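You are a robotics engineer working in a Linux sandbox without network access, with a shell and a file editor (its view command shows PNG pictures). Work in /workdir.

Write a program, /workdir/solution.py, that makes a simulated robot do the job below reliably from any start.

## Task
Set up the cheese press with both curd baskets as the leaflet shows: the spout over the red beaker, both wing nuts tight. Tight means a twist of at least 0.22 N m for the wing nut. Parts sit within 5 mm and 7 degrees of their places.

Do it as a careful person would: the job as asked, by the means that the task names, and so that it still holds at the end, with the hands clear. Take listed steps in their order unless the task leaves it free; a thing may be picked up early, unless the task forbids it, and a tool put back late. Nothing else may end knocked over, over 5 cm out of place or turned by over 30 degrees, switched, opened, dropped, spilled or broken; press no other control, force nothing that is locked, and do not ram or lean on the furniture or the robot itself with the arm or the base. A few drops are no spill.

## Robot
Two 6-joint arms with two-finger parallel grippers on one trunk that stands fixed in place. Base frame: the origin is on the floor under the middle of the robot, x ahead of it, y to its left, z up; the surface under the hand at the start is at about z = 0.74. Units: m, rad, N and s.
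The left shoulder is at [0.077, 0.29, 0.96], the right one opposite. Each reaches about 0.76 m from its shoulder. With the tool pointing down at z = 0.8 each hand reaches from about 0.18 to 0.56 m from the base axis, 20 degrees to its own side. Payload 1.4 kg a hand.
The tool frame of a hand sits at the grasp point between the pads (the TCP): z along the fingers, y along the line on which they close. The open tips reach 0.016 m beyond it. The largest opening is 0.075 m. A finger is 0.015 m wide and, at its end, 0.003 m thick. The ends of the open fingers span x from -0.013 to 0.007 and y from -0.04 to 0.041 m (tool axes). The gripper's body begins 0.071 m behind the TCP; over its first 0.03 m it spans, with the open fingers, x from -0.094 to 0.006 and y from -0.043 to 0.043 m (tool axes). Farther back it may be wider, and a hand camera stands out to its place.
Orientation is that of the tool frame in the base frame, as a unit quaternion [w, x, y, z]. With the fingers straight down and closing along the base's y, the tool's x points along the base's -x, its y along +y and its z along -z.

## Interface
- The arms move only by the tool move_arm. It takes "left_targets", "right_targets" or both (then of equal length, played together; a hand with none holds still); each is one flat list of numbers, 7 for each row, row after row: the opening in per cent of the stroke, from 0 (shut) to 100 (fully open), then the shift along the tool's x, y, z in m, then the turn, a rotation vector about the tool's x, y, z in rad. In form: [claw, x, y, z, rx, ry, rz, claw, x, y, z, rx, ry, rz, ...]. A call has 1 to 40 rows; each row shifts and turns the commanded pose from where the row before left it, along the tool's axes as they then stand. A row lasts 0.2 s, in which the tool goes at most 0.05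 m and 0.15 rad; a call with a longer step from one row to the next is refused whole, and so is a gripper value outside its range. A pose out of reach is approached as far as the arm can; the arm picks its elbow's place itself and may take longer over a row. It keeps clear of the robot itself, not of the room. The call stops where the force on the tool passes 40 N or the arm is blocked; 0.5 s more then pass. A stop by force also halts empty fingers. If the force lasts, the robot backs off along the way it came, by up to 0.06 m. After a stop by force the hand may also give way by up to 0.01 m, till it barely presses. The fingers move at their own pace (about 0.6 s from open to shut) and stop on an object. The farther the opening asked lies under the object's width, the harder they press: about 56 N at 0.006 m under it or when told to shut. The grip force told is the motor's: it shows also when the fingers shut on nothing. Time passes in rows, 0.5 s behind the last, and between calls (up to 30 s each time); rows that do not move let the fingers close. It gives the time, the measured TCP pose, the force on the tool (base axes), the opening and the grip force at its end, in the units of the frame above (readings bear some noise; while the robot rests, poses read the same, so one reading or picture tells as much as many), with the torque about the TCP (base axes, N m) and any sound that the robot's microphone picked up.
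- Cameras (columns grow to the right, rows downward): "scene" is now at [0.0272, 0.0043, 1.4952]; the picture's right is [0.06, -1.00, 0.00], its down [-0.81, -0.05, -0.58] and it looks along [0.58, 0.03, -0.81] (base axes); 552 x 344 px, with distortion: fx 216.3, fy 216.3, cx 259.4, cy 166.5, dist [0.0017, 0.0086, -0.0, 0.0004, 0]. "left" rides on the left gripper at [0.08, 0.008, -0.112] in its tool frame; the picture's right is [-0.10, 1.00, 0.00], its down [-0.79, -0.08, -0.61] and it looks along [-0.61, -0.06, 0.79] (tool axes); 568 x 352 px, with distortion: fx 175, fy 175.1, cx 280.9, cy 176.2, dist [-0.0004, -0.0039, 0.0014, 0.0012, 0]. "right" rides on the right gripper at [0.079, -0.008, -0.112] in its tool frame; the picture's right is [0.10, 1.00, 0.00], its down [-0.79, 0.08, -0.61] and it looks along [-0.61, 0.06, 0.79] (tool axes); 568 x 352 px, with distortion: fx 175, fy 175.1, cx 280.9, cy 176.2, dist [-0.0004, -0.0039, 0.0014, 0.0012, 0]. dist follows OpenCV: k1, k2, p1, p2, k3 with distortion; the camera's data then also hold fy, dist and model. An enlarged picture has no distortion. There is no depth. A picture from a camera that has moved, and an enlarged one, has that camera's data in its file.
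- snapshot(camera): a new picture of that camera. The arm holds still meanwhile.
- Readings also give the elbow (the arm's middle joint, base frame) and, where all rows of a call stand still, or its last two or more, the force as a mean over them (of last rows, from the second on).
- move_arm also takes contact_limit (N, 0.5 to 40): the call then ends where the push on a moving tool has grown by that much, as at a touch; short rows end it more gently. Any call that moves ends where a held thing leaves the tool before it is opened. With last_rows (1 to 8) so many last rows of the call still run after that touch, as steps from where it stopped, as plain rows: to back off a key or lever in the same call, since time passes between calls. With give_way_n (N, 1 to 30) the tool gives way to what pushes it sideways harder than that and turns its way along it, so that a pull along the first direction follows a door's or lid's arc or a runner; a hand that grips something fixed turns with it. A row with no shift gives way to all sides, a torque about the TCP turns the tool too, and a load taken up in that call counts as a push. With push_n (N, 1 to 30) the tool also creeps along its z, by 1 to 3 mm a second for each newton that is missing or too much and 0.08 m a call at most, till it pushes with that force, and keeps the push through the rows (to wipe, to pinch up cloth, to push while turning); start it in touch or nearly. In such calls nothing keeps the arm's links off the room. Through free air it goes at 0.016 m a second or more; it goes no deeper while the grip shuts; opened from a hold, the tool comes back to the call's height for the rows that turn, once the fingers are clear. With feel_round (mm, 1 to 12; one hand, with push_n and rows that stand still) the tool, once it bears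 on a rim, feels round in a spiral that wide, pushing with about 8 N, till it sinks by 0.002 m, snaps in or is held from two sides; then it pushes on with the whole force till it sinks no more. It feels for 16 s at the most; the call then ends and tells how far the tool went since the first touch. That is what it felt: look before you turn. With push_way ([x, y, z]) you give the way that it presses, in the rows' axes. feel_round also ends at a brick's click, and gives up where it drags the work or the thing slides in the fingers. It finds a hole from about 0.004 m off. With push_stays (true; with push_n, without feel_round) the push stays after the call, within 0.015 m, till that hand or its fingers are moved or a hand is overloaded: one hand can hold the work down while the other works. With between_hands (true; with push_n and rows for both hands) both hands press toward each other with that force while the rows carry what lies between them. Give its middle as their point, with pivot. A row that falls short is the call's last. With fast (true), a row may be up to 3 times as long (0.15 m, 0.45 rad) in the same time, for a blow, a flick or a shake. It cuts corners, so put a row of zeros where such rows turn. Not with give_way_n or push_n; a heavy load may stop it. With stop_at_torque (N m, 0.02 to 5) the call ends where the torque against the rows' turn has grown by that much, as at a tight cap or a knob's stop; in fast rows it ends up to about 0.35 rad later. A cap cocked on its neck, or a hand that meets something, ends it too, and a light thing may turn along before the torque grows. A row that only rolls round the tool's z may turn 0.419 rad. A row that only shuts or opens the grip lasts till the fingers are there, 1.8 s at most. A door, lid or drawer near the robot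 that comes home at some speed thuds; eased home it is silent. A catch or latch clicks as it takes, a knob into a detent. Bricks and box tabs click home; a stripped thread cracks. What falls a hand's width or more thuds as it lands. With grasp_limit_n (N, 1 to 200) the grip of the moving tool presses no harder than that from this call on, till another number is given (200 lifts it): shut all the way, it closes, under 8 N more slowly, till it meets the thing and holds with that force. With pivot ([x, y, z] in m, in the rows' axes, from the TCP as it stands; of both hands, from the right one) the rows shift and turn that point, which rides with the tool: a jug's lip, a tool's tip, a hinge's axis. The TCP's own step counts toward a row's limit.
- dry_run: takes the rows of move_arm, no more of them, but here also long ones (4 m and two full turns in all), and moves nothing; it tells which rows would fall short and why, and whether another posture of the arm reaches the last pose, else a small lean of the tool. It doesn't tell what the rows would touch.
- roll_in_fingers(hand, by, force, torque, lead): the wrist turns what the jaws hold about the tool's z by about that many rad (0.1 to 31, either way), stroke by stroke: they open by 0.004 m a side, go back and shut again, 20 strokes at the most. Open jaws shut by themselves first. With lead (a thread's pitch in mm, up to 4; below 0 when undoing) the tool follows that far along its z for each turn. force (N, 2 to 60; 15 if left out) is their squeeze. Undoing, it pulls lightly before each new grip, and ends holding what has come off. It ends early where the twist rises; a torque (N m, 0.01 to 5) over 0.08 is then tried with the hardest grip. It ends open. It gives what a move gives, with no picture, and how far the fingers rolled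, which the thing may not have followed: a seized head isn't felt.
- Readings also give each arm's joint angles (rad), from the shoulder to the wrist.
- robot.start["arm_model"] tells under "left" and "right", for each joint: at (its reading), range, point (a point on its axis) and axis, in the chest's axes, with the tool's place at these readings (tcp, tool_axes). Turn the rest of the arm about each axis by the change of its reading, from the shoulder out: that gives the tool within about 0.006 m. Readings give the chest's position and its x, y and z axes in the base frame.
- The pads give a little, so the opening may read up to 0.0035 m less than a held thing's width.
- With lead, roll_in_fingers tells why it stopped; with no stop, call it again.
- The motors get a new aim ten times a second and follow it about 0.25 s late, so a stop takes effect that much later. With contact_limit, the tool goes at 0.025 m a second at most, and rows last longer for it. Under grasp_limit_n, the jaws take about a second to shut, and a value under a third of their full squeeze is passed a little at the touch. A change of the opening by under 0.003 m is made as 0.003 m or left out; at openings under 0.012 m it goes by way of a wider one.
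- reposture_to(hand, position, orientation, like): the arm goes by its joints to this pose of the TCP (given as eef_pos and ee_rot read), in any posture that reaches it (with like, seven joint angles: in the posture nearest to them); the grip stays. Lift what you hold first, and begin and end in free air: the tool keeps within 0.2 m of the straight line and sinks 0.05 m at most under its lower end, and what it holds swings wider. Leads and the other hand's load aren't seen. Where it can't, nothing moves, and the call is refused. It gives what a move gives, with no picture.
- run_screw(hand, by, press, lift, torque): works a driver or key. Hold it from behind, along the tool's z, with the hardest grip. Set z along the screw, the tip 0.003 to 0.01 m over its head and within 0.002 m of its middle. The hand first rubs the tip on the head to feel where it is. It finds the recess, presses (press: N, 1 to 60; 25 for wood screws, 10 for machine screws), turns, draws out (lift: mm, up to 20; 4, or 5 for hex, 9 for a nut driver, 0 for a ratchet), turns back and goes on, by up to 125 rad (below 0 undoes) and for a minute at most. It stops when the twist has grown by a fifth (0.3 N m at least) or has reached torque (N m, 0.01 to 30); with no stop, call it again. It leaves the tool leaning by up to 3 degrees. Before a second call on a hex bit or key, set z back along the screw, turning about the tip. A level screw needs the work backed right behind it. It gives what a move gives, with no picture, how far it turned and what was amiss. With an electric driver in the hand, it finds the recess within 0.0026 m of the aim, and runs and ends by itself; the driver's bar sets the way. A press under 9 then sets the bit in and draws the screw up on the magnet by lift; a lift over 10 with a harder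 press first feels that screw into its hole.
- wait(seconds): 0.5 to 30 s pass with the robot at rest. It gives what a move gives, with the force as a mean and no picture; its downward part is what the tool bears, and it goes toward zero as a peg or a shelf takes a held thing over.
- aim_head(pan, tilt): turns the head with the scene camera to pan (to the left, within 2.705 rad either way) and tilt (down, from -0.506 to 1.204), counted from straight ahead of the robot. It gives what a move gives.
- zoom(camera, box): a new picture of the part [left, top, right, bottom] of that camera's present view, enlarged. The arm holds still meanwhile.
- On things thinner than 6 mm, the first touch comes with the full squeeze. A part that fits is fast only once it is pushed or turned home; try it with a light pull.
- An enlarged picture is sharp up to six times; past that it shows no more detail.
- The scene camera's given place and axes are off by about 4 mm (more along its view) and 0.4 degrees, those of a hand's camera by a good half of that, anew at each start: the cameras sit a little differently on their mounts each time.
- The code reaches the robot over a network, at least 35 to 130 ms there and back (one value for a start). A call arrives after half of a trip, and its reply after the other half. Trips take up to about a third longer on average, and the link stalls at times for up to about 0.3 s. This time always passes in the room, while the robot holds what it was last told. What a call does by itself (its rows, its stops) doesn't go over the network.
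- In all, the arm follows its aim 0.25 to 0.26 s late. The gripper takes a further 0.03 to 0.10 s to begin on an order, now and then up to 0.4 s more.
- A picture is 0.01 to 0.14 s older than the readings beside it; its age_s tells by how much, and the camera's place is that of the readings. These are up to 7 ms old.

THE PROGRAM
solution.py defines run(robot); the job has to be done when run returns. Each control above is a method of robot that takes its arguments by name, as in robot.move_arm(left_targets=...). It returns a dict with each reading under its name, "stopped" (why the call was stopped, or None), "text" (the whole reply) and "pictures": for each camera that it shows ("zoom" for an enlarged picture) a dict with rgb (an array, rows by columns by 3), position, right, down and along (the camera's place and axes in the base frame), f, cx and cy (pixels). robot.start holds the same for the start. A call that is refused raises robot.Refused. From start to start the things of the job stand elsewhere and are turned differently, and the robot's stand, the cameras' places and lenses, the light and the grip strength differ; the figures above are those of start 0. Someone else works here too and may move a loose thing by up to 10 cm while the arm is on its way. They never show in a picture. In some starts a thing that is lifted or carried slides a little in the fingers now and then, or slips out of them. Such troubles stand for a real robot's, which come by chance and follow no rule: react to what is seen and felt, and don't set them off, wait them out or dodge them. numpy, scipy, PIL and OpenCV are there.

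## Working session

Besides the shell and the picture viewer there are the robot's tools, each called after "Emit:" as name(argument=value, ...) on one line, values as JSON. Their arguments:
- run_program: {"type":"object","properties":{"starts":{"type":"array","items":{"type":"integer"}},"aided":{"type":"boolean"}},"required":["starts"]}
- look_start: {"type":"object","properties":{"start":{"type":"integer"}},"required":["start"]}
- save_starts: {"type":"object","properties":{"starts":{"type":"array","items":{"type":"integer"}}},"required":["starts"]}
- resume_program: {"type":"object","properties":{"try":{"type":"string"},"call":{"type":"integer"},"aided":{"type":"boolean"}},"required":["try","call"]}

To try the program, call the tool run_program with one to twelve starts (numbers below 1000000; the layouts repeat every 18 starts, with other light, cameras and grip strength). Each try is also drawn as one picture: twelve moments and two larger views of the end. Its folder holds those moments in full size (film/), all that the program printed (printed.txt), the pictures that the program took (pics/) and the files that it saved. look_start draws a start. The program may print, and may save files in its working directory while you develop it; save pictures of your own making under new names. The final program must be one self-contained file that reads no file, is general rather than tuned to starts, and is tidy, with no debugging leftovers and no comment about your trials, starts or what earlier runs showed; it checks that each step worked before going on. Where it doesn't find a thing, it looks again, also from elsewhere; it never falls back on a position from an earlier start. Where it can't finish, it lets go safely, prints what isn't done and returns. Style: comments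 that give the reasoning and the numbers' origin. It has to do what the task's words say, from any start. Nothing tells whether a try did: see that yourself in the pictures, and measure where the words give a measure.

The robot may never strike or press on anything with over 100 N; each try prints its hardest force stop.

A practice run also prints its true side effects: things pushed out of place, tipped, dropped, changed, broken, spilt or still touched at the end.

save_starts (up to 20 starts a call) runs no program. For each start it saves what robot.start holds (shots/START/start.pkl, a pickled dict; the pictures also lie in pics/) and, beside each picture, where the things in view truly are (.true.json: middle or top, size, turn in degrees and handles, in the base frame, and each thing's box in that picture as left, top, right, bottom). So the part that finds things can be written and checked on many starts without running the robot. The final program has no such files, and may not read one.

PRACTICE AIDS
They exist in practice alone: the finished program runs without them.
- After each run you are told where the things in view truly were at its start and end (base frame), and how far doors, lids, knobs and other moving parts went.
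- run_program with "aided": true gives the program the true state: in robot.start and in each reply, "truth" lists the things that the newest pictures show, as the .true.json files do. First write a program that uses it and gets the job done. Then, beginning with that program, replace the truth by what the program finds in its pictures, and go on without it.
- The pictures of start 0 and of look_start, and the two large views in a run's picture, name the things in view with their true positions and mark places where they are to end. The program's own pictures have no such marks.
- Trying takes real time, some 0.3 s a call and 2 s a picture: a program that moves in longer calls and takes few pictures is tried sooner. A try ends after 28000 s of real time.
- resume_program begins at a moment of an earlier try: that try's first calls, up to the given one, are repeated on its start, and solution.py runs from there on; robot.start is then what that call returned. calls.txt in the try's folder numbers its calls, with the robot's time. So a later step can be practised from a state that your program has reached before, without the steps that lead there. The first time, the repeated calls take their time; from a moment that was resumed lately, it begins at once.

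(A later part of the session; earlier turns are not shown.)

```bash
cd /workdir && cat src/s6_world.py src/s3_belief.py
```

```text
# ---------------------------------------------------------------------------- world

FAR = 0.05      # clearances are told apart only up to here
FOUND = 0.4     # a true fit finds 0.55 to 0.95 of a part's edges, a chance one under 0.3


class World:
    """The belief with its members: looking at things, and keeping clear of them."""

    def __init__(self, robot):
        self.robot = robot
        self.belief = Belief()
        self.arms = [Arm(robot, self.belief, side) for side in ('left', 'right')]
        for arm in self.arms:
            arm.camera = Camera(robot, self.belief, robot.start['pictures'][arm.side], arm)
        # With the head set so, the whole table is in view; it stays, so its errors stay too.
        robot.aim_head(pan=0.1, tilt=0.9)
        self.scene = Camera(robot, self.belief, robot.snapshot(camera='scene')['pictures']['scene'])
        self.table = Thing(self.belief, CHASSIS, rise(TABLE))
        self.things, self.troubles = [self.table], 0
        self.missing = [Thing(self.belief, model, np.eye(4))
                        for model, kind in KINDS.items() for _ in range(kind.count)]

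    @contextmanager
    def imagining(self, ghosts):
        things, self.things = self.things, [*self.things, *ghosts]
        try:
            yield
        finally:
            self.things = things

    def lose(self, thing):
        self.things.remove(thing)
        self.missing.append(thing)

    def regain(self, thing):
        self.missing.remove(thing)
        self.things.append(thing)

    def all(self, model):
        return [thing for thing in self.things if thing.model is model]

    def other(self, arm):
        return self.arms[arm is self.arms[0]]

    def hidden(self, points, eye, ignore=(), arms=None):
        """Which points are hidden from the eye, by things or by the arms."""
        hidden = np.zeros(len(points), bool)
        rays = points - eye
        reach = length(rays)
        rays /= reach[:, None]

        def crossed(centres, radii):
            along = (rays @ (centres - eye).T).clip(0, reach[:, None])
            return length(eye + along[..., None] * rays[:, None] - centres) < radii

        for arm in self.arms if arms is None else arms:
            centres, radii = arm.balls(arm.joints, arm.width, LIMBS + SHOULDER)
            others = length(centres - eye) > 0.04   # not the camera's own case and stalk
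            hidden |= crossed(centres[others], radii[others] + 2.5 * MM).any(1)
        for thing in self.things:
            pose, model = thing.pose(), thing.model
            if thing not in ignore and crossed(carry(pose, model.middle)[None], model.radius).any():
                back = inverse(pose)
                hidden |= model.hides(carry(back, points), carry(back, eye))
        return hidden

    def outline(self, camera, thing, picture=None):
        """The thing's edge points in the camera's view or in a picture, and their share of all."""
        pose, eye = thing.pose(), camera.pose()[:3, 3]
        outline = thing.model.outline(carry(inverse(pose), eye), (picture or camera).f)
        points = carry(pose, outline[0])
        if picture:
            seen = picture.inside(picture.project(carry(inverse(camera.pose()), points)))
        else:
            pixels = camera.pixels(points)
            seen = np.all((pixels > 0) & (pixels < camera.size), 1)
        seen[seen] = ~self.hidden(points[seen], eye, [thing])
        return [part[seen][::seen.sum() // 500 + 1] for part in outline], seen.mean()

    def look(self, camera, things, around=None):
        """Takes one picture of the things, or of the points given, and learns from it.

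        Returns each thing's score (the share of its edges found), or None if it is out of view.
        """
        if around is None:
            around = np.concatenate([carry(thing.pose(), self.outline(camera, thing)[0][0])
                                     for thing in things])
        if len(around) < 2:
            return [None] * len(things)
        picture = self.picture(camera, things[0], around)
        return [self.recognise(picture, thing) for thing in things]

    def picture(self, camera, thing, around):
        """An enlarged picture of these points, with a margin for the doubt about the thing."""
        pixels = camera.pixels(around)
        doubt = self.belief.doubt(camera, thing)
        margin = 3 + 2 * camera.f * np.sqrt(np.trace(doubt[:3, :3])) / length(
            around.mean(0) - camera.pose()[:3, 3])
        return camera.enlarge(pixels.min(0) - margin, pixels.max(0) + margin)

    def fit(self, picture, thing, jolt=0):
        outline, share = self.outline(picture.camera, thing, picture)
        if len(outline[0]) < 18:
            return None
        fit = Fit(picture, self.belief.relative(picture.camera, thing)[0],
                  self.belief.doubt(picture.camera, thing) + jolt, outline, thing.model.rough)
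        fit.share = share
        return fit

    def recognise(self, picture, thing):
        """Fits the thing and learns from it.  A clearly better fit farther off means a jolt."""
        fit = self.fit(picture, thing)
        if not fit:
            return None
        # A few points match anywhere, and a rod alone cannot tell a jolt from a flaw in its width.
        telling = fit.share > 0.15 if thing.model is PRESS else len(fit.points) > 40
        if fit.score < 2 * FOUND and telling:
            jolt = (thing.doubts(4, 4, 7, 7) if thing.parent in self.arms
                    else thing.doubts(1, 1, 1, 1) if thing.parent not in (None, self.table)
                    else thing.rests(4, 5) if thing.model is PRESS else thing.doubts(4, 2, 3, 5))
            jolted = self.fit(picture, thing, jolt)
            if jolted.score > max(fit.score, FOUND) + 0.12:
                thing.loosen(jolt)
                fit = jolted
        if fit.score > FOUND:
            self.belief.fuse(picture.camera, thing, fit.pose, *fit.evidence())
        return fit.score

    def suppose(self, camera, thing, poses, others=(), least=FOUND, share=0):
        """Looks for the thing in several poses on its parent, and then for the others.

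        It is found if it has the least score where this share of its edges is in view.
        """
        around = np.concatenate([carry(thing.pose() @ inverse(thing.local) @ pose, thing.model.hull)
                                 for pose in poses])
        picture, first, scores = self.picture(camera, thing, around), thing.local, []
        for thing.local in poses:
            fit = self.fit(picture, thing)
            possible = (fit and fit.share > share
                        and not self.overlaps(thing, camera.pose() @ fit.pose))
            scores.append(fit.score if possible else 0)
        if max(scores) <= least:
            thing.local = first
            return False
        thing.local = poses[np.argmax(scores)]
        for part in (thing, *others):
            self.recognise(picture, part)
        return True

    def overlaps(self, thing, pose):
        """Whether a good part of the thing would be inside others: then their edges were fitted."""
        others = [other for other in self.things if other is not thing]
        points = carry(pose, thing.model.inside)[:, None]
        return np.mean(self.clearance(points, 0, others) < 0) > 0.25

    def sees(self, camera, thing):
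        return (self.look(camera, [thing])[0] or 0) > FOUND

    def confirms(self, arm, thing):
        """False if the hand's camera, or else the scene camera, views its place and misses it."""
        scores = (self.look(camera, [thing])[0] for camera in (arm.camera, self.scene))
        return next((score > FOUND for score in scores if score is not None), True)

    def clearance(self, centres, radii, things):
        """For each row of balls: the least distance to these things, up to FAR."""
        least = np.full(centres.shape[:-1], FAR) + radii
        for thing in things:
            pose, model = thing.pose(), thing.model
            near = length(centres - carry(pose, model.middle)) < model.radius + least
            if near.any():
                distance = model.distance(carry(inverse(pose), centres[near]))
                least[near] = np.minimum(least[near], distance)
        return (least - radii).min(-1)

    def room(self, arm, joints, width):
        """Clearance of the arm and of what it holds, in each of these postures."""
        centres, radii = arm.balls(joints, width)
        if arm.held:
            load = arm.held.model.hull
            centres = np.concatenate([centres, carry(arm.links(joints)[-1] @ arm.held.local,
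                                                     load)], 1)
            radii = np.r_[radii, np.full(len(load), 2 * MM)]
        room = self.clearance(centres, radii, [t for t in self.things if t is not arm.held])
        # A missing part may stand anywhere; the baskets are the tallest.
        floor = TABLE + (BASKET.height if self.missing else 0)
        room = np.min([room, (centres[..., 2] - radii).min(1) - floor,
                       arm.own_room(joints, width)], 0)
        other = self.other(arm)
        balls = other.balls(other.joints, other.width, LIMBS + SHOULDER)
        for centre, radius in zip(*(part[2 * len(FINGER) - 1::2] for part in balls)):
            if length(centres[:, 0] - centre).min() < 0.45:
                room = np.minimum(room, (length(centres - centre) - radii).min(1) - radius - 0.02)
        return room

    def route(self, arm, goal):
        """Postures from here to the goal and the room at each, by a tree from either end."""
        width = arm.width if arm.held else max(arm.width, arm.opening)
        ends = np.array([arm.aim(), goal])
        end_room = self.room(arm, ends, width)
        lean = tilt(arm.links(ends)[-1] @ arm.held.local).max() if arm.held else None

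        def passable(joints):
            # Near the ends there cannot be more room than at them.
            eased = end_room - 2 * MM + 0.12 * travel_cost(joints[:, None], ends)
            good = self.room(arm, joints, width) > np.minimum(wanted * MM, eased.min(1))
            if arm.held:
                good &= tilt(arm.links(joints)[-1] @ arm.held.local) < lean + 15 * DEG
            return good

        def between(a, b):
            return np.linspace(a, b, int(travel_cost(a, b) / 0.012) + 2)[1:]

        def joined(a, b):
            return passable(between(a, b)[::4]).all() and passable(between(a, b)).all()

        trees = [[ends[0]]], [[ends[1]]]    # each entry is a chain of postures from that end
        for wanted in (25, 25, 18, 12, 12, 8, 8):
            fresh = self.waypoints(arm, ends)
            fresh = fresh[passable(fresh)][:40]
            for node in [goal, *fresh[travel_cost(fresh[:, None], ends).sum(1).argsort()]]:
                chains = []
                for tree in trees:
                    nearest = sorted(tree[1:], key=lambda chain: travel_cost(chain[-1], node))
                    chain = next((c for c in tree[:1] + nearest[:3] if joined(c[-1], node)), None)
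                    if chain:
                        tree.append(chain + [node])
                        chains.append(chain)
                if len(chains) == 2:
                    stops = chains[0] + [node] + chains[1][::-1]
                    path = np.concatenate([between(a, b) for a, b in zip(stops, stops[1:])])
                    return path, self.room(arm, path, width)
        raise Trouble(f'the {arm.side} arm finds no free way')

    def waypoints(self, arm, ends, count=400):
        """Random postures above and between the ends, which keep a load level."""
        tools = arm.links(ends)[-1][RANDOM.integers(2, size=count)]
        places = arm.links(ends[0] + RANDOM.beta(0.4, 0.4, (count, 1)) * (ends[1] - ends[0]))[-1]
        scatter = RANDOM.uniform(0, 1, count) ** 1.5
        tools = spin(Z, RANDOM.normal(0, 1.2 * scatter)) @ tools
        if not arm.held:
            tools = tools @ spin(Y, RANDOM.normal(0, 0.6 * scatter))
        tools[:, :3, 3] = places[:, :3, 3] + RANDOM.normal(0, 0.1, (count, 3)) * scatter[:, None]
        tools[:, 2, 3] += RANDOM.uniform(0, 0.25, count)
        # From a tight place the way out is mostly straight up, or straight back.
        steps, at = RANDOM.uniform(0.01, 0.05) * np.arange(1, 5)[:, None], arm.links(ends)[-1]
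        joints = arm.solve(np.concatenate([*rise(steps) @ at, *at @ rise(-steps), tools]))
        return joints[leeway(joints) > 0.02]

    def travel(self, arm, goal):
        """Takes the arm to a tool pose or to joint readings, slower where there is less room."""
        goal = arm.reach(goal) if np.ndim(goal) == 2 else np.asarray(goal, float)
        arm.lead[:] = 0
        path, room = self.route(arm, goal)
        # The arm cuts corners by about a third of a row, as it follows 0.25 s late.
        arm.follow(path, np.clip(0.8 * room, 8 * MM, 30 * MM if arm.held else 40 * MM))



# ---------------------------------------------------------------------------- belief

class Belief:
    """One Kalman filter over everything that is known only roughly.

    Its members hold their own estimates; each gives pose(), jacobian() (the small step of that
    pose, in the base frame, for each of the filter's numbers) and correct(step).
    """

    def __init__(self):
        self.cov = np.zeros((0, 0))
        self.members = []

    def enrol(self, member, sigma):
        first = len(self.cov)
        self.cov = block_diag(self.cov, np.diag(np.square(sigma)))
        self.members.append(member)
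        return slice(first, len(self.cov))

    def fade(self, slots, keep, doubt):
        """Keeps a share of what is known of these numbers and adds fresh doubt (a covariance)."""
        self.cov[slots, :] *= keep
        self.cov[:, slots] *= keep
        self.cov[slots, slots] += doubt

    def relative(self, observer, thing):
        """The thing's pose in the observer's axes, and its jacobian in the thing's axes."""
        pose = thing.pose()
        jacobian = adjoint(inverse(pose)) @ (thing.jacobian() - observer.jacobian())
        return inverse(observer.pose()) @ pose, jacobian

    def doubt(self, observer, thing):
        jacobian = self.relative(observer, thing)[1]
        return jacobian @ self.cov @ jacobian.T

    def fuse(self, observer, thing, seen, information, pull):
        """Takes in a fit: the relative pose seen, its information, and the edges' pull there."""
        taken = np.zeros(len(self.cov))
        for _ in range(3):      # repeated, since the first corrections are some degrees large
            expected, jacobian = self.relative(observer, thing)
            spread = self.cov @ jacobian.T
            gain = spread @ np.linalg.inv(np.eye(6) + information @ jacobian @ spread)
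            step = gain @ (information @ (gap(expected, seen) + jacobian @ taken) + pull) - taken
            for member in self.members:
                member.correct(step[member.slots])
            taken += step
        self.cov -= gain @ information @ spread.T
        self.cov = (self.cov + self.cov.T) / 2


def sigmas(across, height, tipping, turning):
    """Six standard deviations of a pose from four, given in mm and degrees."""
    return np.array([across * MM] * 2 + [height * MM] + [tipping * DEG] * 2 + [turning * DEG])


class Frame:
    """A pose relative to a parent (None: the base frame), as a member of the belief."""

    def __init__(self, belief, parent, local, sigma):
        self.belief, self.parent, self.local = belief, parent, local
        self.slots = belief.enrol(self, sigma)

    def pose(self):
        return self.parent.pose() @ self.local if self.parent else self.local

    def jacobian(self):
        jacobian = self.parent.jacobian() if self.parent else np.zeros((6, len(self.belief.cov)))
        jacobian[:, self.slots] += adjoint(self.pose())
        return jacobian

    def correct(self, step):
        self.local = self.local @ nudge(step)

    def put(self, parent, pose, doubt):
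        """Starts afresh from this pose in the base frame, from now on riding on the parent."""
        self.parent = parent
        self.local = inverse(parent.pose()) @ pose if parent else pose
        self.belief.fade(self.slots, 0, doubt)

    def loosen(self, doubt):
        self.belief.fade(self.slots, 1, doubt)


class Thing(Frame):
    def __init__(self, belief, model, pose):
        super().__init__(belief, None, pose, np.zeros(6))
        self.model = model

    def lies(self):
        return tilt(self.pose()) > 60 * DEG

    def roll(self):
        """How far a nut that lies has rolled toward one wing; it comes to rest at 16 degrees."""
        pose = self.pose()
        return np.arctan(pose[2, 0] / pose[2, 1]) if self.lies() else 0

    def level(self):
        """Its pose for grasping: a nut on its side rocks, but the fingers have to stay level."""
        return self.pose() @ spin(Z, -self.roll())

    def doubts(self, across, height, tipping, turning):
        """The covariance, in its own axes, for sigmas() about its middle in the base's axes."""
        pose = self.pose()
        spread = adjoint(inverse(pose) @ shift(carry(pose, self.model.middle))) * sigmas(
            across, height, tipping, turning)
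        if self.model.round:    # its turn cannot be seen, so it is left as it is
            spread[5] = 0
        return spread @ spread.T

    def rests(self, across, turning):
        """The doubts of a part that rests on a level surface."""
        rocking = np.diag([0, 0, 0, 0, 0, 10 * DEG * self.lies()]) ** 2
        return self.doubts(across, 0.3, 2 if self.lies() else 0.3, turning) + rocking
```

```bash
cd /workdir && cat src/s4_arm.py src/s2_shapes.py | head -540
```

```text
# ---------------------------------------------------------------------------- arms
# Links and ranges are those of robot.start["arm_model"], counted alike for both arms, and with
# the third, fourth and fifth joint at zero when the forearm is level and the tool points down.

UPPER_ARM, FOREARM, FOREARM_KINK, WRIST_DROP, SHOULDER_OUT = 0.264, 0.245, 0.06, 0.074, 0.02
DOWN = spin(Y, np.pi)
WRIST_TO_TOOL = shift([-0.044, 0, -0.1663]) @ DOWN
LINKS = shift([[0, 0, 0], [SHOULDER_OUT, 0, 0], [0, 0, UPPER_ARM], [FOREARM, 0, FOREARM_KINK],
               [0, 0, -WRIST_DROP], [0, 0, 0]])
AXES = (Z, Y, Y, Y, X, Z)
# The elbow is straight at -1.33.  Beyond -0.9 it gains under 1 cm of reach, but the tool jumps.
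LOWEST = np.array([-2.58, -1.535, -0.9, -3.106, -1.535, -2.059])
HIGHEST = np.array([2.58, 2.059, 1.483, -0.035, 1.535, 2.059])
LEVERS = np.array([0.45, 0.45, 0.35, 0.2, 0.17, 0.08])     # the hand's way per radian, roughly
STIFFNESS = np.array([90, 90, 90, 10, 10, 10])      # N m per radian, from pressing on the table
STROKE = 0.075


def link_poses(foot, joints):
    """The six links' poses and the tool's, for one set of joint angles or many."""
    poses = [foot]
    for index, (link, axis) in enumerate(zip(LINKS, AXES)):
        poses.append(poses[-1] @ link @ spin(axis, joints[..., index]))
    return poses[1:] + [poses[-1] @ WRIST_TO_TOOL]


def joints_for(foot, tool):
    """The joint angles for tool poses; out of reach, the elbow comes out straight."""
    wrist = inverse(foot) @ tool @ inverse(WRIST_TO_TOOL)
    swing = np.arctan2(wrist[..., 1, 3], wrist[..., 0, 3])
    wrist = spin(Z, -swing) @ wrist
    pitch = np.arctan2(wrist[..., 0, 2], wrist[..., 2, 2])
    side = -np.arcsin(np.clip(wrist[..., 1, 2], -1, 1))
    roll = heading(spin(X, -side) @ spin(Y, -pitch) @ wrist)
    out = wrist[..., 0, 3] - SHOULDER_OUT + WRIST_DROP * np.sin(pitch)
    up = wrist[..., 2, 3] + WRIST_DROP * np.cos(pitch)
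    span, forearm = np.hypot(out, up), np.hypot(FOREARM, FOREARM_KINK)
    cosine = (UPPER_ARM ** 2 + span ** 2 - forearm ** 2) / (2 * UPPER_ARM * span)
    shoulder = np.arctan2(out, up) - np.arccos(np.clip(cosine, -1, 1))
    slope = np.arctan2(FOREARM_KINK, FOREARM) - np.arctan2(
        up - UPPER_ARM * np.cos(shoulder), out - UPPER_ARM * np.sin(shoulder))
    return np.stack([swing, shoulder, slope - shoulder, pitch - slope, side, roll], -1)


def leeway(joints):
    """How far the joints are from the ends of their ranges; negative beyond them."""
    return np.minimum(joints - LOWEST, HIGHEST - joints).min(-1)


def travel_cost(start, end):
    return length((end - start) * LEVERS)


def sag_pattern(joints):
    """How gravity's bending of the joints varies with the posture, for five unknown amounts."""
    slope = joints[..., 1] + joints[..., 2]
    pitch = slope + joints[..., 3]
    pattern = np.zeros(joints.shape + (5,))
    pattern[..., 1, 0] = np.sin(joints[..., 1])
    pattern[..., 1, 1] = pattern[..., 2, 2] = np.cos(slope)
    pattern[..., 3, 3] = np.sin(pitch)
    pattern[..., 4, 4] = np.sin(joints[..., 4]) * np.cos(pitch)
    return pattern


def finger_balls():
    """Balls (x, y, z, radius) that fill the finger on the +y side when the hand is shut.

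    In pictures the finger is a wedge: one edge straight at x = 7 mm, the other slanting.  Its
    inner face draws back by 3 degrees, so that the tips touch first.
    """
    balls = []
    for z in (14.5, 9, 3, -5, -14, -25, -37, -50, -62):
        radius = np.interp(z, [-55, -14, 16], [24, 6.5, 3]) / 2
        back = np.interp(z, [-56, -45, -30, -5, 16], [-94, -66, -47, -24, -8]) + radius
        count = int((7 - radius - back) / (5 + radius)) + 2
        balls += [(x, radius + (16 - z) / 19, z, radius)
                  for x in np.linspace(back, 7 - radius, count)]
    return np.array(balls) * MM


FINGER = finger_balls()
# The gripper's body, its motor, the camera's stalk and the camera, in the tool's axes.
PALM = np.array([(x, y, -80, 17) for x in (-80, -56, -32, -8) for y in (-30, 0, 30)]
                + [(-44, 0, z, 33) for z in (-110, -140)]
                + [(x, 0, -128, 9) for x in (0, 20, 40, 60)]
                + [(89, y, -124, 17) for y in (-7, 7)]) * MM
# Wrist, forearm and upper arm, by the number of the link that they ride on.  The shoulder can
# hide things but not hit them, so its balls are apart.
LIMBS = [(3, np.array([(0, 0, -74, 40), (65, 0, -70, 42), (40, 0, -20, 38)]) * MM),
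         (2, np.array([(x, 0, 55, 45) for x in (40, 90, 140, 195, 245)]) * MM),
         (1, np.array([(0, 0, z, 50) for z in (198, 264)]) * MM)]
SHOULDER = [(1, np.array([(0, 0, z, 55) for z in (0, 66, 132)]) * MM)]
# The fingertips' corners in the tool's axes, and the middle of the pads just behind them.
TIP_CORNERS = np.array([(7, 0, 16), (-8, 0, 16)]) * MM
PAD = np.array([0, 0, 9]) * MM
PLAY = np.array([1.5, 1.5, 1.5, 2.5, 2.5, 2.5]) * 1e-3   # backlash and flex, per joint
MOST_LEAD = sigmas(8, 6, 1, 1)      # friction holds the tool this far off at most


def hand_balls(width):
    finger = FINGER + [0, width / 2, 0, 0]
    return np.concatenate([finger, finger * [1, -1, 1, 1], PALM])


class Arm:
    """One arm: what its readings mean, and how to move it.

    The true joint angles are the readings plus an offset, sag and play; the foot is off too.
    All poses that go in and out are true ones.
    """

    def __init__(self, robot, belief, side):
        self.robot, self.belief, self.side = robot, belief, side
        self.sign = 1 if side == 'left' else -1
        self.foot = shift([0.06, 0.3 * self.sign, 0.96])
        self.errors = np.zeros(20)
        self.offset, self.sag, self.foot_error, self.play = np.split(self.errors, [6, 11, 14])
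        self.slots = belief.enrol(self, np.r_[[1 * DEG] * 3, [3.5 * DEG] * 3, [0.004] * 5,
                                              [12 * MM] * 3, PLAY])
        self.joints = None
        self.read(robot.start)
        self.command = self.reading     # the pose last commanded, in the readings' terms
        self.lead = np.zeros(6)         # a step added to the tool's aim, to make up for friction
        self.opening = self.width
        self.held = None                # the part in the fingers
        self.way = None                 # how the last part was to be taken, till the hand is clear

    @contextmanager
    def as_if_at(self, joints):
        here, self.joints = self.joints, joints
        yield
        self.joints = here

    def read(self, reply):
        w, x, y, z = reply[self.side + '_ee_rot']
        reading = shift(reply[self.side + '_eef_pos'])
        reading[:3, :3] = Rotation.from_quat([x, y, z, w]).as_matrix()
        self.width = reply[self.side + '_width']
        self.squeeze = reply[self.side + '_grasp_force']
        self.wrench = np.r_[reply[self.side + '_force'], reply[self.side + '_moment']]
        self.stand_at(reading)

    def stand_at(self, reading):
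        """Takes a new reading.  What is known of the play is lost over about a radian's travel."""
        joints = joints_for(self.foot, reading)
        if self.joints is not None:
            keep = np.exp(-length(joints - self.joints))
            self.play *= keep
            self.belief.fade(slice(self.slots.stop - 6, self.slots.stop), keep,
                             np.diag(PLAY ** 2 * (1 - keep ** 2)))
        self.reading, self.joints = reading, joints

    def bend(self, joints):
        return self.offset + self.play + sag_pattern(joints) @ self.sag

    def links(self, joints):
        return link_poses(shift(self.foot_error) @ self.foot, joints + self.bend(joints))

    def solve(self, tool):
        """The joint readings at which the tool truly has these poses."""
        joints = joints_for(shift(self.foot_error) @ self.foot, tool)
        return joints - self.bend(joints - self.offset)

    def pose(self):
        return self.links(self.joints)[-1]

    def jacobian(self):
        screws = np.stack([adjoint(link)[:, 3 + axis]
                           for link, axis in zip(self.links(self.joints), AXES)], 1)
        jacobian = np.zeros((6, len(self.belief.cov)))
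        jacobian[:, self.slots] = np.hstack([screws, screws @ sag_pattern(self.joints),
                                             np.eye(6, 3), screws])
        return jacobian

    def correct(self, step):
        self.errors += step

    def balls(self, joints, width, limbs=LIMBS):
        """Centres and radii of the balls that fill the hand and the arm."""
        links = self.links(joints)
        groups = [(links[-1], hand_balls(width))] + [(links[i], balls) for i, balls in limbs]
        return (np.concatenate([carry(pose, balls[:, :3]) for pose, balls in groups], -2),
                np.concatenate([balls[:, 3] for _, balls in groups]))

    def own_room(self, joints, width):
        """The hand's clearance from the plate and the upper arm, as the robot reckons it.

        The robot goes by its readings here, and stops short of a pose that has none.
        """
        links, balls = link_poses(self.foot, joints), hand_balls(width)
        centres = carry(links[-1], balls[:, :3])
        plate = CHASSIS.distance(centres.reshape(-1, 3) - [0, 0, TABLE]).reshape(-1, len(balls))
        local = carry(inverse(links[1]), centres)
        upper_arm = length(local - local.clip(0, [0, 0, UPPER_ARM])) - 0.05
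        return (np.minimum(plate, upper_arm) - balls[:, 3]).min(1)

    def droop(self, joints):
        """How far the soft joints yield to the weight of what the hand holds."""
        if not self.held:
            return 0
        *links, tool = self.links(joints)
        load = carry(tool @ self.held.local, self.held.model.middle)
        levers = [np.cross(link[..., :3, axis], load - link[..., :3, 3])[..., 2]
                  for link, axis in zip(links, AXES)]
        return -9.81 * self.held.model.mass * np.stack(levers, -1) / STIFFNESS

    def led(self, poses, sign=1):
        """The poses with the lead added: its shift in the base's axes, its turn in their own."""
        return shift(sign * self.lead[:3]) @ poses @ nudge(np.r_[0, 0, 0, sign * self.lead[3:]])

    def send(self, joints, **options):
        """Plays these joint readings as rows.  To be stopped or to fall short is a trouble."""
        joints = np.asarray(joints)
        poses = self.led(link_poses(self.foot, joints - self.droop(joints))[-1])
        for first in range(0, len(poses), 40):
            part = poses[first:first + 40]
            steps = gap(np.concatenate([[self.command], part[:-1]]), part)
            rows = np.insert(steps, 0, 100 * np.clip(self.opening / STROKE, 0, 1), 1)
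            reply = self.robot.move_arm(**{self.side + '_targets': rows.ravel().tolist()},
                                        **options)
            self.command = part[-1]
            self.read(reply)
            stop = reply['stopped'] or 'out of reach' in reply['text'] and 'short of its aim'
            if stop:
                self.start_afresh(reply)
                kind = Slip if 'left the tool' in stop else Trouble
                raise kind(f'the {self.side} arm was {stop}')

    def start_afresh(self, reply):
        """After a stop the rows count on from where the tool is.

        A call that only fell short does not tell where its command has ended, so that is set.
        """
        self.command = self.reading
        self.lead[:] = 0
        if not reply['stopped'] and leeway(self.joints) > 0.01:
            with suppress(self.robot.Refused):
                self.read(self.robot.reposture_to(hand=self.side,
                                                  position=reply[self.side + '_eef_pos'],
                                                  orientation=reply[self.side + '_ee_rot'],
                                                  like=reply[self.side + '_joint angles']))

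    def aim(self):
        """The joint readings that were last asked for."""
        joints = joints_for(self.foot, self.led(self.command, -1))
        return joints + self.droop(joints + self.droop(joints))

    def follow(self, path, stride):
        """Moves through joint readings, with at most stride (one value a leg) to a row."""
        path = np.concatenate([[self.aim()], path])
        tools = link_poses(self.foot, path)[-1]
        legs = gap(tools[:-1], tools[1:])
        rows = np.maximum(length(legs[:, :3]) / stride, length(legs[:, 3:]) / np.minimum(
            0.12, 10 * np.asarray(stride)))
        clock = np.r_[0, np.cumsum(rows + 1e-9)]
        ticks = np.linspace(0, clock[-1], int(clock[-1]) + 2)[1:]
        self.send(np.stack([np.interp(ticks, clock, angles) for angles in path.T], 1))

    def reach(self, tools):
        """Like solve, for poses that the arm is to take now."""
        joints = self.solve(tools)
        lowest = LOWEST - [0, 0, 0.25, 0, 0, 0]     # the elbow itself can go straighter
        if np.any(joints < lowest - 0.02) or np.any(joints > HIGHEST + 0.02):
            raise Trouble(f'the {self.side} arm cannot reach that far')
        return joints

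    def sweep(self, tools, stride):
        """Moves the tool through these poses."""
        self.follow(self.reach(tools), stride)

    def glide(self, tool, stride=8 * MM):
        """Moves the tool in a straight line."""
        start = self.links(self.aim())[-1]
        step = gap(start, tool)
        count = int(length(step[:3]) / 0.01 + length(step[3:]) / 0.05) + 1
        self.sweep(start @ nudge(np.outer(np.arange(1, count + 1) / count, step)), stride)

    def miss(self, tool, point):
        """From where the point (tool axes) is to where it would be with the tool at this pose."""
        return carry(tool, point) - carry(self.pose(), point)

    def steer(self, tool, point, onward=0.0, free=False):
        """One step of aiming past friction: takes up most of the miss.

        Except in free air the height is left alone, so that the aim does not wind up against
        what bears the tool.
        """
        level = rise(0 if free else self.miss(tool, point)[2]) @ self.pose()
        self.lead += 0.7 * np.r_[(tool - level)[:3, 3], gap(level, tool)[3:]]
        self.lead = self.lead.clip(-MOST_LEAD, MOST_LEAD)
        self.send([self.solve(rise(onward) @ tool)])

    def settle(self, tool, point=PAD, within=0.5 * MM, tries=6):
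        """Moves to the pose and steers till the point is over its place, at about its height."""
        self.glide(tool)
        for _ in range(tries):
            miss, turn = self.miss(tool, point), length(gap(self.pose(), tool)[3:])
            off_height = abs(miss[2]) > within + 1.5 * MM
            if length(miss[:2]) < within and turn < 15 * within and not off_height:
                break
            self.steer(tool, point, free=off_height)

    def lower(self, tool, point=PAD, stride=3 * MM, push=4 * MM, guided=False):
        """Sinks to the pose unless something bears the tool first; returns the height left.

        The tool is steered on the way, unless the work itself guides it.  It is borne when it
        stalls although the aim has gone on by push (0.75 N a millimetre) beyond the 3 mm that
        friction lets it trail.  From rest, friction may hold it for 8 mm more.
        """
        aim = carry(self.links(self.aim())[-1], point)[2] - carry(tool, point)[2]
        above = -self.miss(tool, point)[2]
        stalled = 0 if guided else -8 * MM
        while above > 0.5 * MM and (stalled < push or above - aim < 3 * MM + push):
            step = np.clip(above, 1.5 * MM, stride)
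            if guided:
                self.send([self.solve(rise(aim - step) @ tool)])
            else:
                self.steer(rise(aim) @ tool, point, -step)
            aim, before, above = aim - step, above, -self.miss(tool, point)[2]
            stalled = stalled + step if before - above < 0.4 * step else 0
        return above

    def grip(self, opening, **options):
        """Opens or shuts the fingers where they are, and waits for them."""
        self.opening = opening
        try:
            self.send([self.aim()] * 2, **options)
        except Trouble:     # the call has ended early, but the arm is at ease now
            self.send([self.aim()] * 2, **options)


# ---------------------------------------------------------------------------- shapes
# A part is a list of tubes and prisms.  Each gives the edges that a camera would see, tells
# which points it hides from an eye, and how far points are from it.

SKIN = 0.3 * MM     # a shape is shrunk by this much when hiding, so that its own edges show


def shares(span, spacing, least):
    """Evenly spread shares of a span, about the spacing apart."""
    count = max(least, int(span / spacing))
    return (np.arange(count) + 0.5) / count


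class Tube:
    """An upright tube, or a cylinder if inner is 0.  Sizes are given in mm."""

    def __init__(self, outer, inner, low, high, at=(0, 0), shows='top mouth foot sides'):
        self.outer, self.inner, self.low, self.high = np.multiply([outer, inner, low, high], MM)
        self.at = np.array([*at, 0]) * MM
        self.shows = shows

    def edges(self, eye, spacing):
        angle = 2 * np.pi * shares(2 * np.pi * self.outer, spacing, 16)
        out = np.stack([np.cos(angle), np.sin(angle), 0 * angle], 1)
        circles = (('top', self.outer, self.high), ('mouth', self.inner, self.high),
                   ('foot', self.outer, self.low), ('throat', self.inner, self.low))
        edges = [(self.at + radius * out + [0, 0, z], out[:, [1, 0, 2]] * [-1, 1, 0])
                 for name, radius, z in circles if radius and name in self.shows]
        if 'sides' in self.shows:
            x, y, _ = eye - self.at
            z = self.low + (self.high - self.low) * shares(self.high - self.low, spacing, 2)
            for side in (-1, 1):
                graze = np.arctan2(y, x) + side * np.arccos(min(1, self.outer / np.hypot(x, y)))
                foot = self.at + self.outer * np.array([np.cos(graze), np.sin(graze), 0])
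                edges.append((foot + np.outer(z, [0, 0, 1]), np.tile([0, 0, 1.], (len(z), 1))))
        return edges

    def hides(self, points, eye):
        start, ray = points - self.at, eye - points
        climb = np.where(np.abs(ray[:, 2]) < 1e-9, 1e-9, ray[:, 2])
        ends = (np.array([[self.low + SKIN], [self.high - SKIN]]) - start[:, 2]) / climb
        run = (ray[:, :2] ** 2).sum(1) + 1e-12
        nearest = -(start[:, :2] * ray[:, :2]).sum(1) / run
        miss = (start[:, :2] ** 2).sum(1) - nearest ** 2 * run

        def half_chord(radius):
            return np.sqrt(np.maximum(radius ** 2 - miss, 0) / run)

        wall = half_chord(self.outer - SKIN)
        enter = np.maximum(np.maximum(ends.min(0), nearest - wall), 0)
        leave = np.minimum(np.minimum(ends.max(0), nearest + wall), 1)
        bore = half_chord(self.inner + SKIN) if self.inner else 0
        return (leave > enter) & ((enter < nearest - bore) | (leave > nearest + bore))

    def distance(self, points):
        radius = length(points[:, :2] - self.at[:2])
        across = np.maximum(radius - self.outer, self.inner - radius if self.inner else -1)
        along = np.maximum(points[:, 2] - self.high, self.low - points[:, 2])
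        return (np.hypot(np.maximum(across, 0), np.maximum(along, 0))
                + np.minimum(np.maximum(across, along), 0))


class Thread(Tube):
    """A threaded rod.  Seen level, its outline is a saw blade, of the given radius on average.

    Seen from 17 degrees higher or more, the crests close up, and they stand out by 0.34 mm.
    """

    def edges(self, eye, spacing):
        edges = []
        for points, tangents in super().edges(eye, spacing):
            steep = ((eye - points)[:, 2:] / length((eye - points)[:, None, :2]) / 0.31) ** 4
            outward = (points - self.at) * [1, 1, 0] / self.outer
            edges.append((points + 0.34 * MM * steep / (1 + steep) * outward, tangents))
        return edges


class Prism:
    """A convex outline swept along an axis from low to high.  Sizes are given in mm."""

    def __init__(self, outline, low, high, axis=Z, shows=True):
        outline, n = np.array(outline, float), len(outline)
        corners = np.concatenate([np.insert(outline, axis, end, 1) for end in (low, high)]) * MM
        self.faces = np.unique(ConvexHull(corners).equations.round(9), axis=0)
        self.lines = [(corners[a], corners[b] - corners[a]) for i in range(n * shows)
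                      for a, b in ((i, (i + 1) % n), (n + i, n + (i + 1) % n), (i, n + i))]
        self.corners = corners

    def edges(self, eye, spacing):
        edges = []
        for start, run in self.lines:
            points = start + np.outer(shares(length(run), spacing, 1), run)
            edges.append((points, np.tile(run / length(run), (len(points), 1))))
        return edges

    def hides(self, points, eye):
        height = points @ self.faces[:, :3].T + self.faces[:, 3] + SKIN
        climb = (eye - points) @ self.faces[:, :3].T
        crossing = -height / np.where(np.abs(climb) < 1e-12, 1e-12, climb)
        enter = np.where(climb < 0, crossing, 0).max(1).clip(0)
        return enter < np.where(climb >= 0, crossing, 1).min(1).clip(None, 1)

    def distance(self, points):
        return (points @ self.faces[:, :3].T + self.faces[:, 3]).max(1)


def box(x0, x1, y0, y1, z0, z1, **options):
    return Prism([(x0, y0), (x1, y0), (x1, y1), (x0, y1)], z0, z1, **options)


class Model:
    """The shapes of one kind of part, with a ball round them all for quick tests.

    rough (mm) is how far its edges may lie off the true ones.
    """

    def __init__(self, name, shapes, mass=0.0, rough=0.15):
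        self.name, self.shapes, self.mass, self.rough = name, shapes, mass, rough * MM
        hull = np.concatenate([shape.corners if isinstance(shape, Prism) else shape.at + [
            (shape.outer * np.cos(angle), shape.outer * np.sin(angle), z)
            for angle in np.arange(16) * np.pi / 8 for z in (shape.low, shape.high)]
            for shape in shapes])
        self.hull = hull
        self.round = all(isinstance(shape, Tube) for shape in shapes)
        self.middle = (hull.min(0) + hull.max(0)) / 2
        self.radius = length(hull - self.middle).max()
        self.height = hull[:, 2].max()
        points = RANDOM.uniform(hull.min(0), hull.max(0), (5000, 3))
        self.solid = points[self.distance(points) < 0][:400]
        self.inside = self.solid[:80]

    def outline(self, eye, f):
        """Points on the edges that the part itself leaves in view, their tangents and edges.

        They lie about 6 pixels apart in a picture of focal length f.
        """
        spacing = max(6 * self.distance(eye[None])[0] / f, 0.7 * MM)
        edges = [edge for shape in self.shapes for edge in shape.edges(eye, spacing)]
        points, tangents = (np.concatenate(column) for column in zip(*edges))
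        number = np.repeat(np.arange(len(edges)), [len(edge[0]) for edge in edges])
        seen = ~self.hides(points, eye)
        return points[seen], tangents[seen], number[seen]

    def hides(self, points, eye):
        return np.any([shape.hides(points, eye) for shape in self.shapes], 0)

    def distance(self, points):
        return np.min([shape.distance(points) for shape in self.shapes], 0)


# Each part's origin lies under its middle.  The press has its rods along x and the beaker's
# ring toward -y; the tray has its spout toward -y; the nut has its wings along x.
ROD_X, ROD_TOP, RING_Y, PLINTH, PEDESTAL = 88, 223, -82.7, 22, 58
WING = [(8.2, 1.4), (12, 2.1), (21.9, 11.1), (21.9, 19.9), (18.1, 23), (12.9, 21), (6.9, 11.4)]
PRESS = Model('press', [
    box(-112, 112, -118, 70, 4, PLINTH),
    Tube(56, 0, PLINTH, PEDESTAL),
    Tube(27, 23, PLINTH, 24.2, at=(0, RING_Y), shows='top mouth'),
    *[Tube(3.8, 0, PLINTH, 63, at=(x, y), shows='sides') for x in (-42.7, 42.7)
      for y in (-42.7, 42.7)],
    *[Thread(3.66, 0, 30, ROD_TOP - 1.5, at=(x, 0), shows='sides') for x in (-ROD_X, ROD_X)],
    *[Tube(3, 0, ROD_TOP - 1.5, ROD_TOP, at=(x, 0), shows='top')
      for x in (-ROD_X, ROD_X)]])
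BEAKER = Model('beaker', [Tube(22, 18.9, 1, 32), Tube(21, 0, 0, 3, shows='')], 0.03)
TRAY = Model('tray', [Tube(55, 52.4, 1.6, 18, shows='top mouth foot'),
                      Tube(53, 0, 0, 4, shows=''), box(-9, 9, -76, -54, 3, 11.6)], 0.1)
PLATE = Model('drip plate', [Tube(55, 52.4, 8.5, 25, shows='top mouth foot'),
                             Tube(53, 0, 7, 11, shows=''), Tube(26, 23, 0, 7, shows='')], 0.12)
BASKET = Model('basket', [Tube(48, 45.4, 50.4, 52, shows='top'),
                          Tube(48, 43.9, 1.4, 50.4, shows='mouth foot sides'),
                          Tube(44, 0, 0, 28, shows='top')], 0.25)
FOLLOWER = Model('follower', [Tube(42.5, 0, 2, 11, shows='top foot'),
                              Tube(22, 0, 0, 30.5, shows=''), Tube(22, 0, 11, 12, shows='foot'),
                              Tube(20.4, 0, 30.5, 32, shows='top')], 0.06)
BAR = Model('bar', [box(-108, 108, -17, 17, 0, 18),
                    *[Tube(4.7, 0, 17, 18, at=(x, 0), shows='top')
                      for x in (-ROD_X, ROD_X)]], 0.08)
WASHER = Model('washer', [Tube(12, 4.5, 0, 2, shows='top mouth')])
NUT = Model('wing nut', [Tube(8.35, 4.2, 0, 11.1),
                         *[Prism(np.multiply(WING, [side, 1]), -1.85, 1.85, axis=Y)
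                           for side in (-1, 1)]])
# All that will stand on the pedestal in the end.
STACK = Model('stack', [Tube(55, 0, PEDESTAL, 186), box(-108, 108, -17, 17, 186, 204)])
RAILS = (25, 72)
BOARD = Model('parts board', [box(-22, 22, -95, 95, 0, 8),
                              *[box(-20, 20, y - 4.2, y + 4.2, 8, 16) for y in RAILS]], rough=0.5)
LEAFLET = Model('leaflet', [Prism([(-140, 0), (53, 0), (0, 265)], -210, 210, axis=X)], rough=3)
# The grey plate with the shoulders' two posts, in the base frame above the table's height.
# The middle of its front edge serves as a landmark.
CHASSIS = Model('chassis', [box(-400, 162.5, -432, 432, 56, 120, shows=False),
                            *[Tube(45, 0, 120, 220, at=(60, y), shows='') for y in (-300, 300)],
                            box(162.3, 162.5, -200, 200, 119.8, 120)], rough=1)
```

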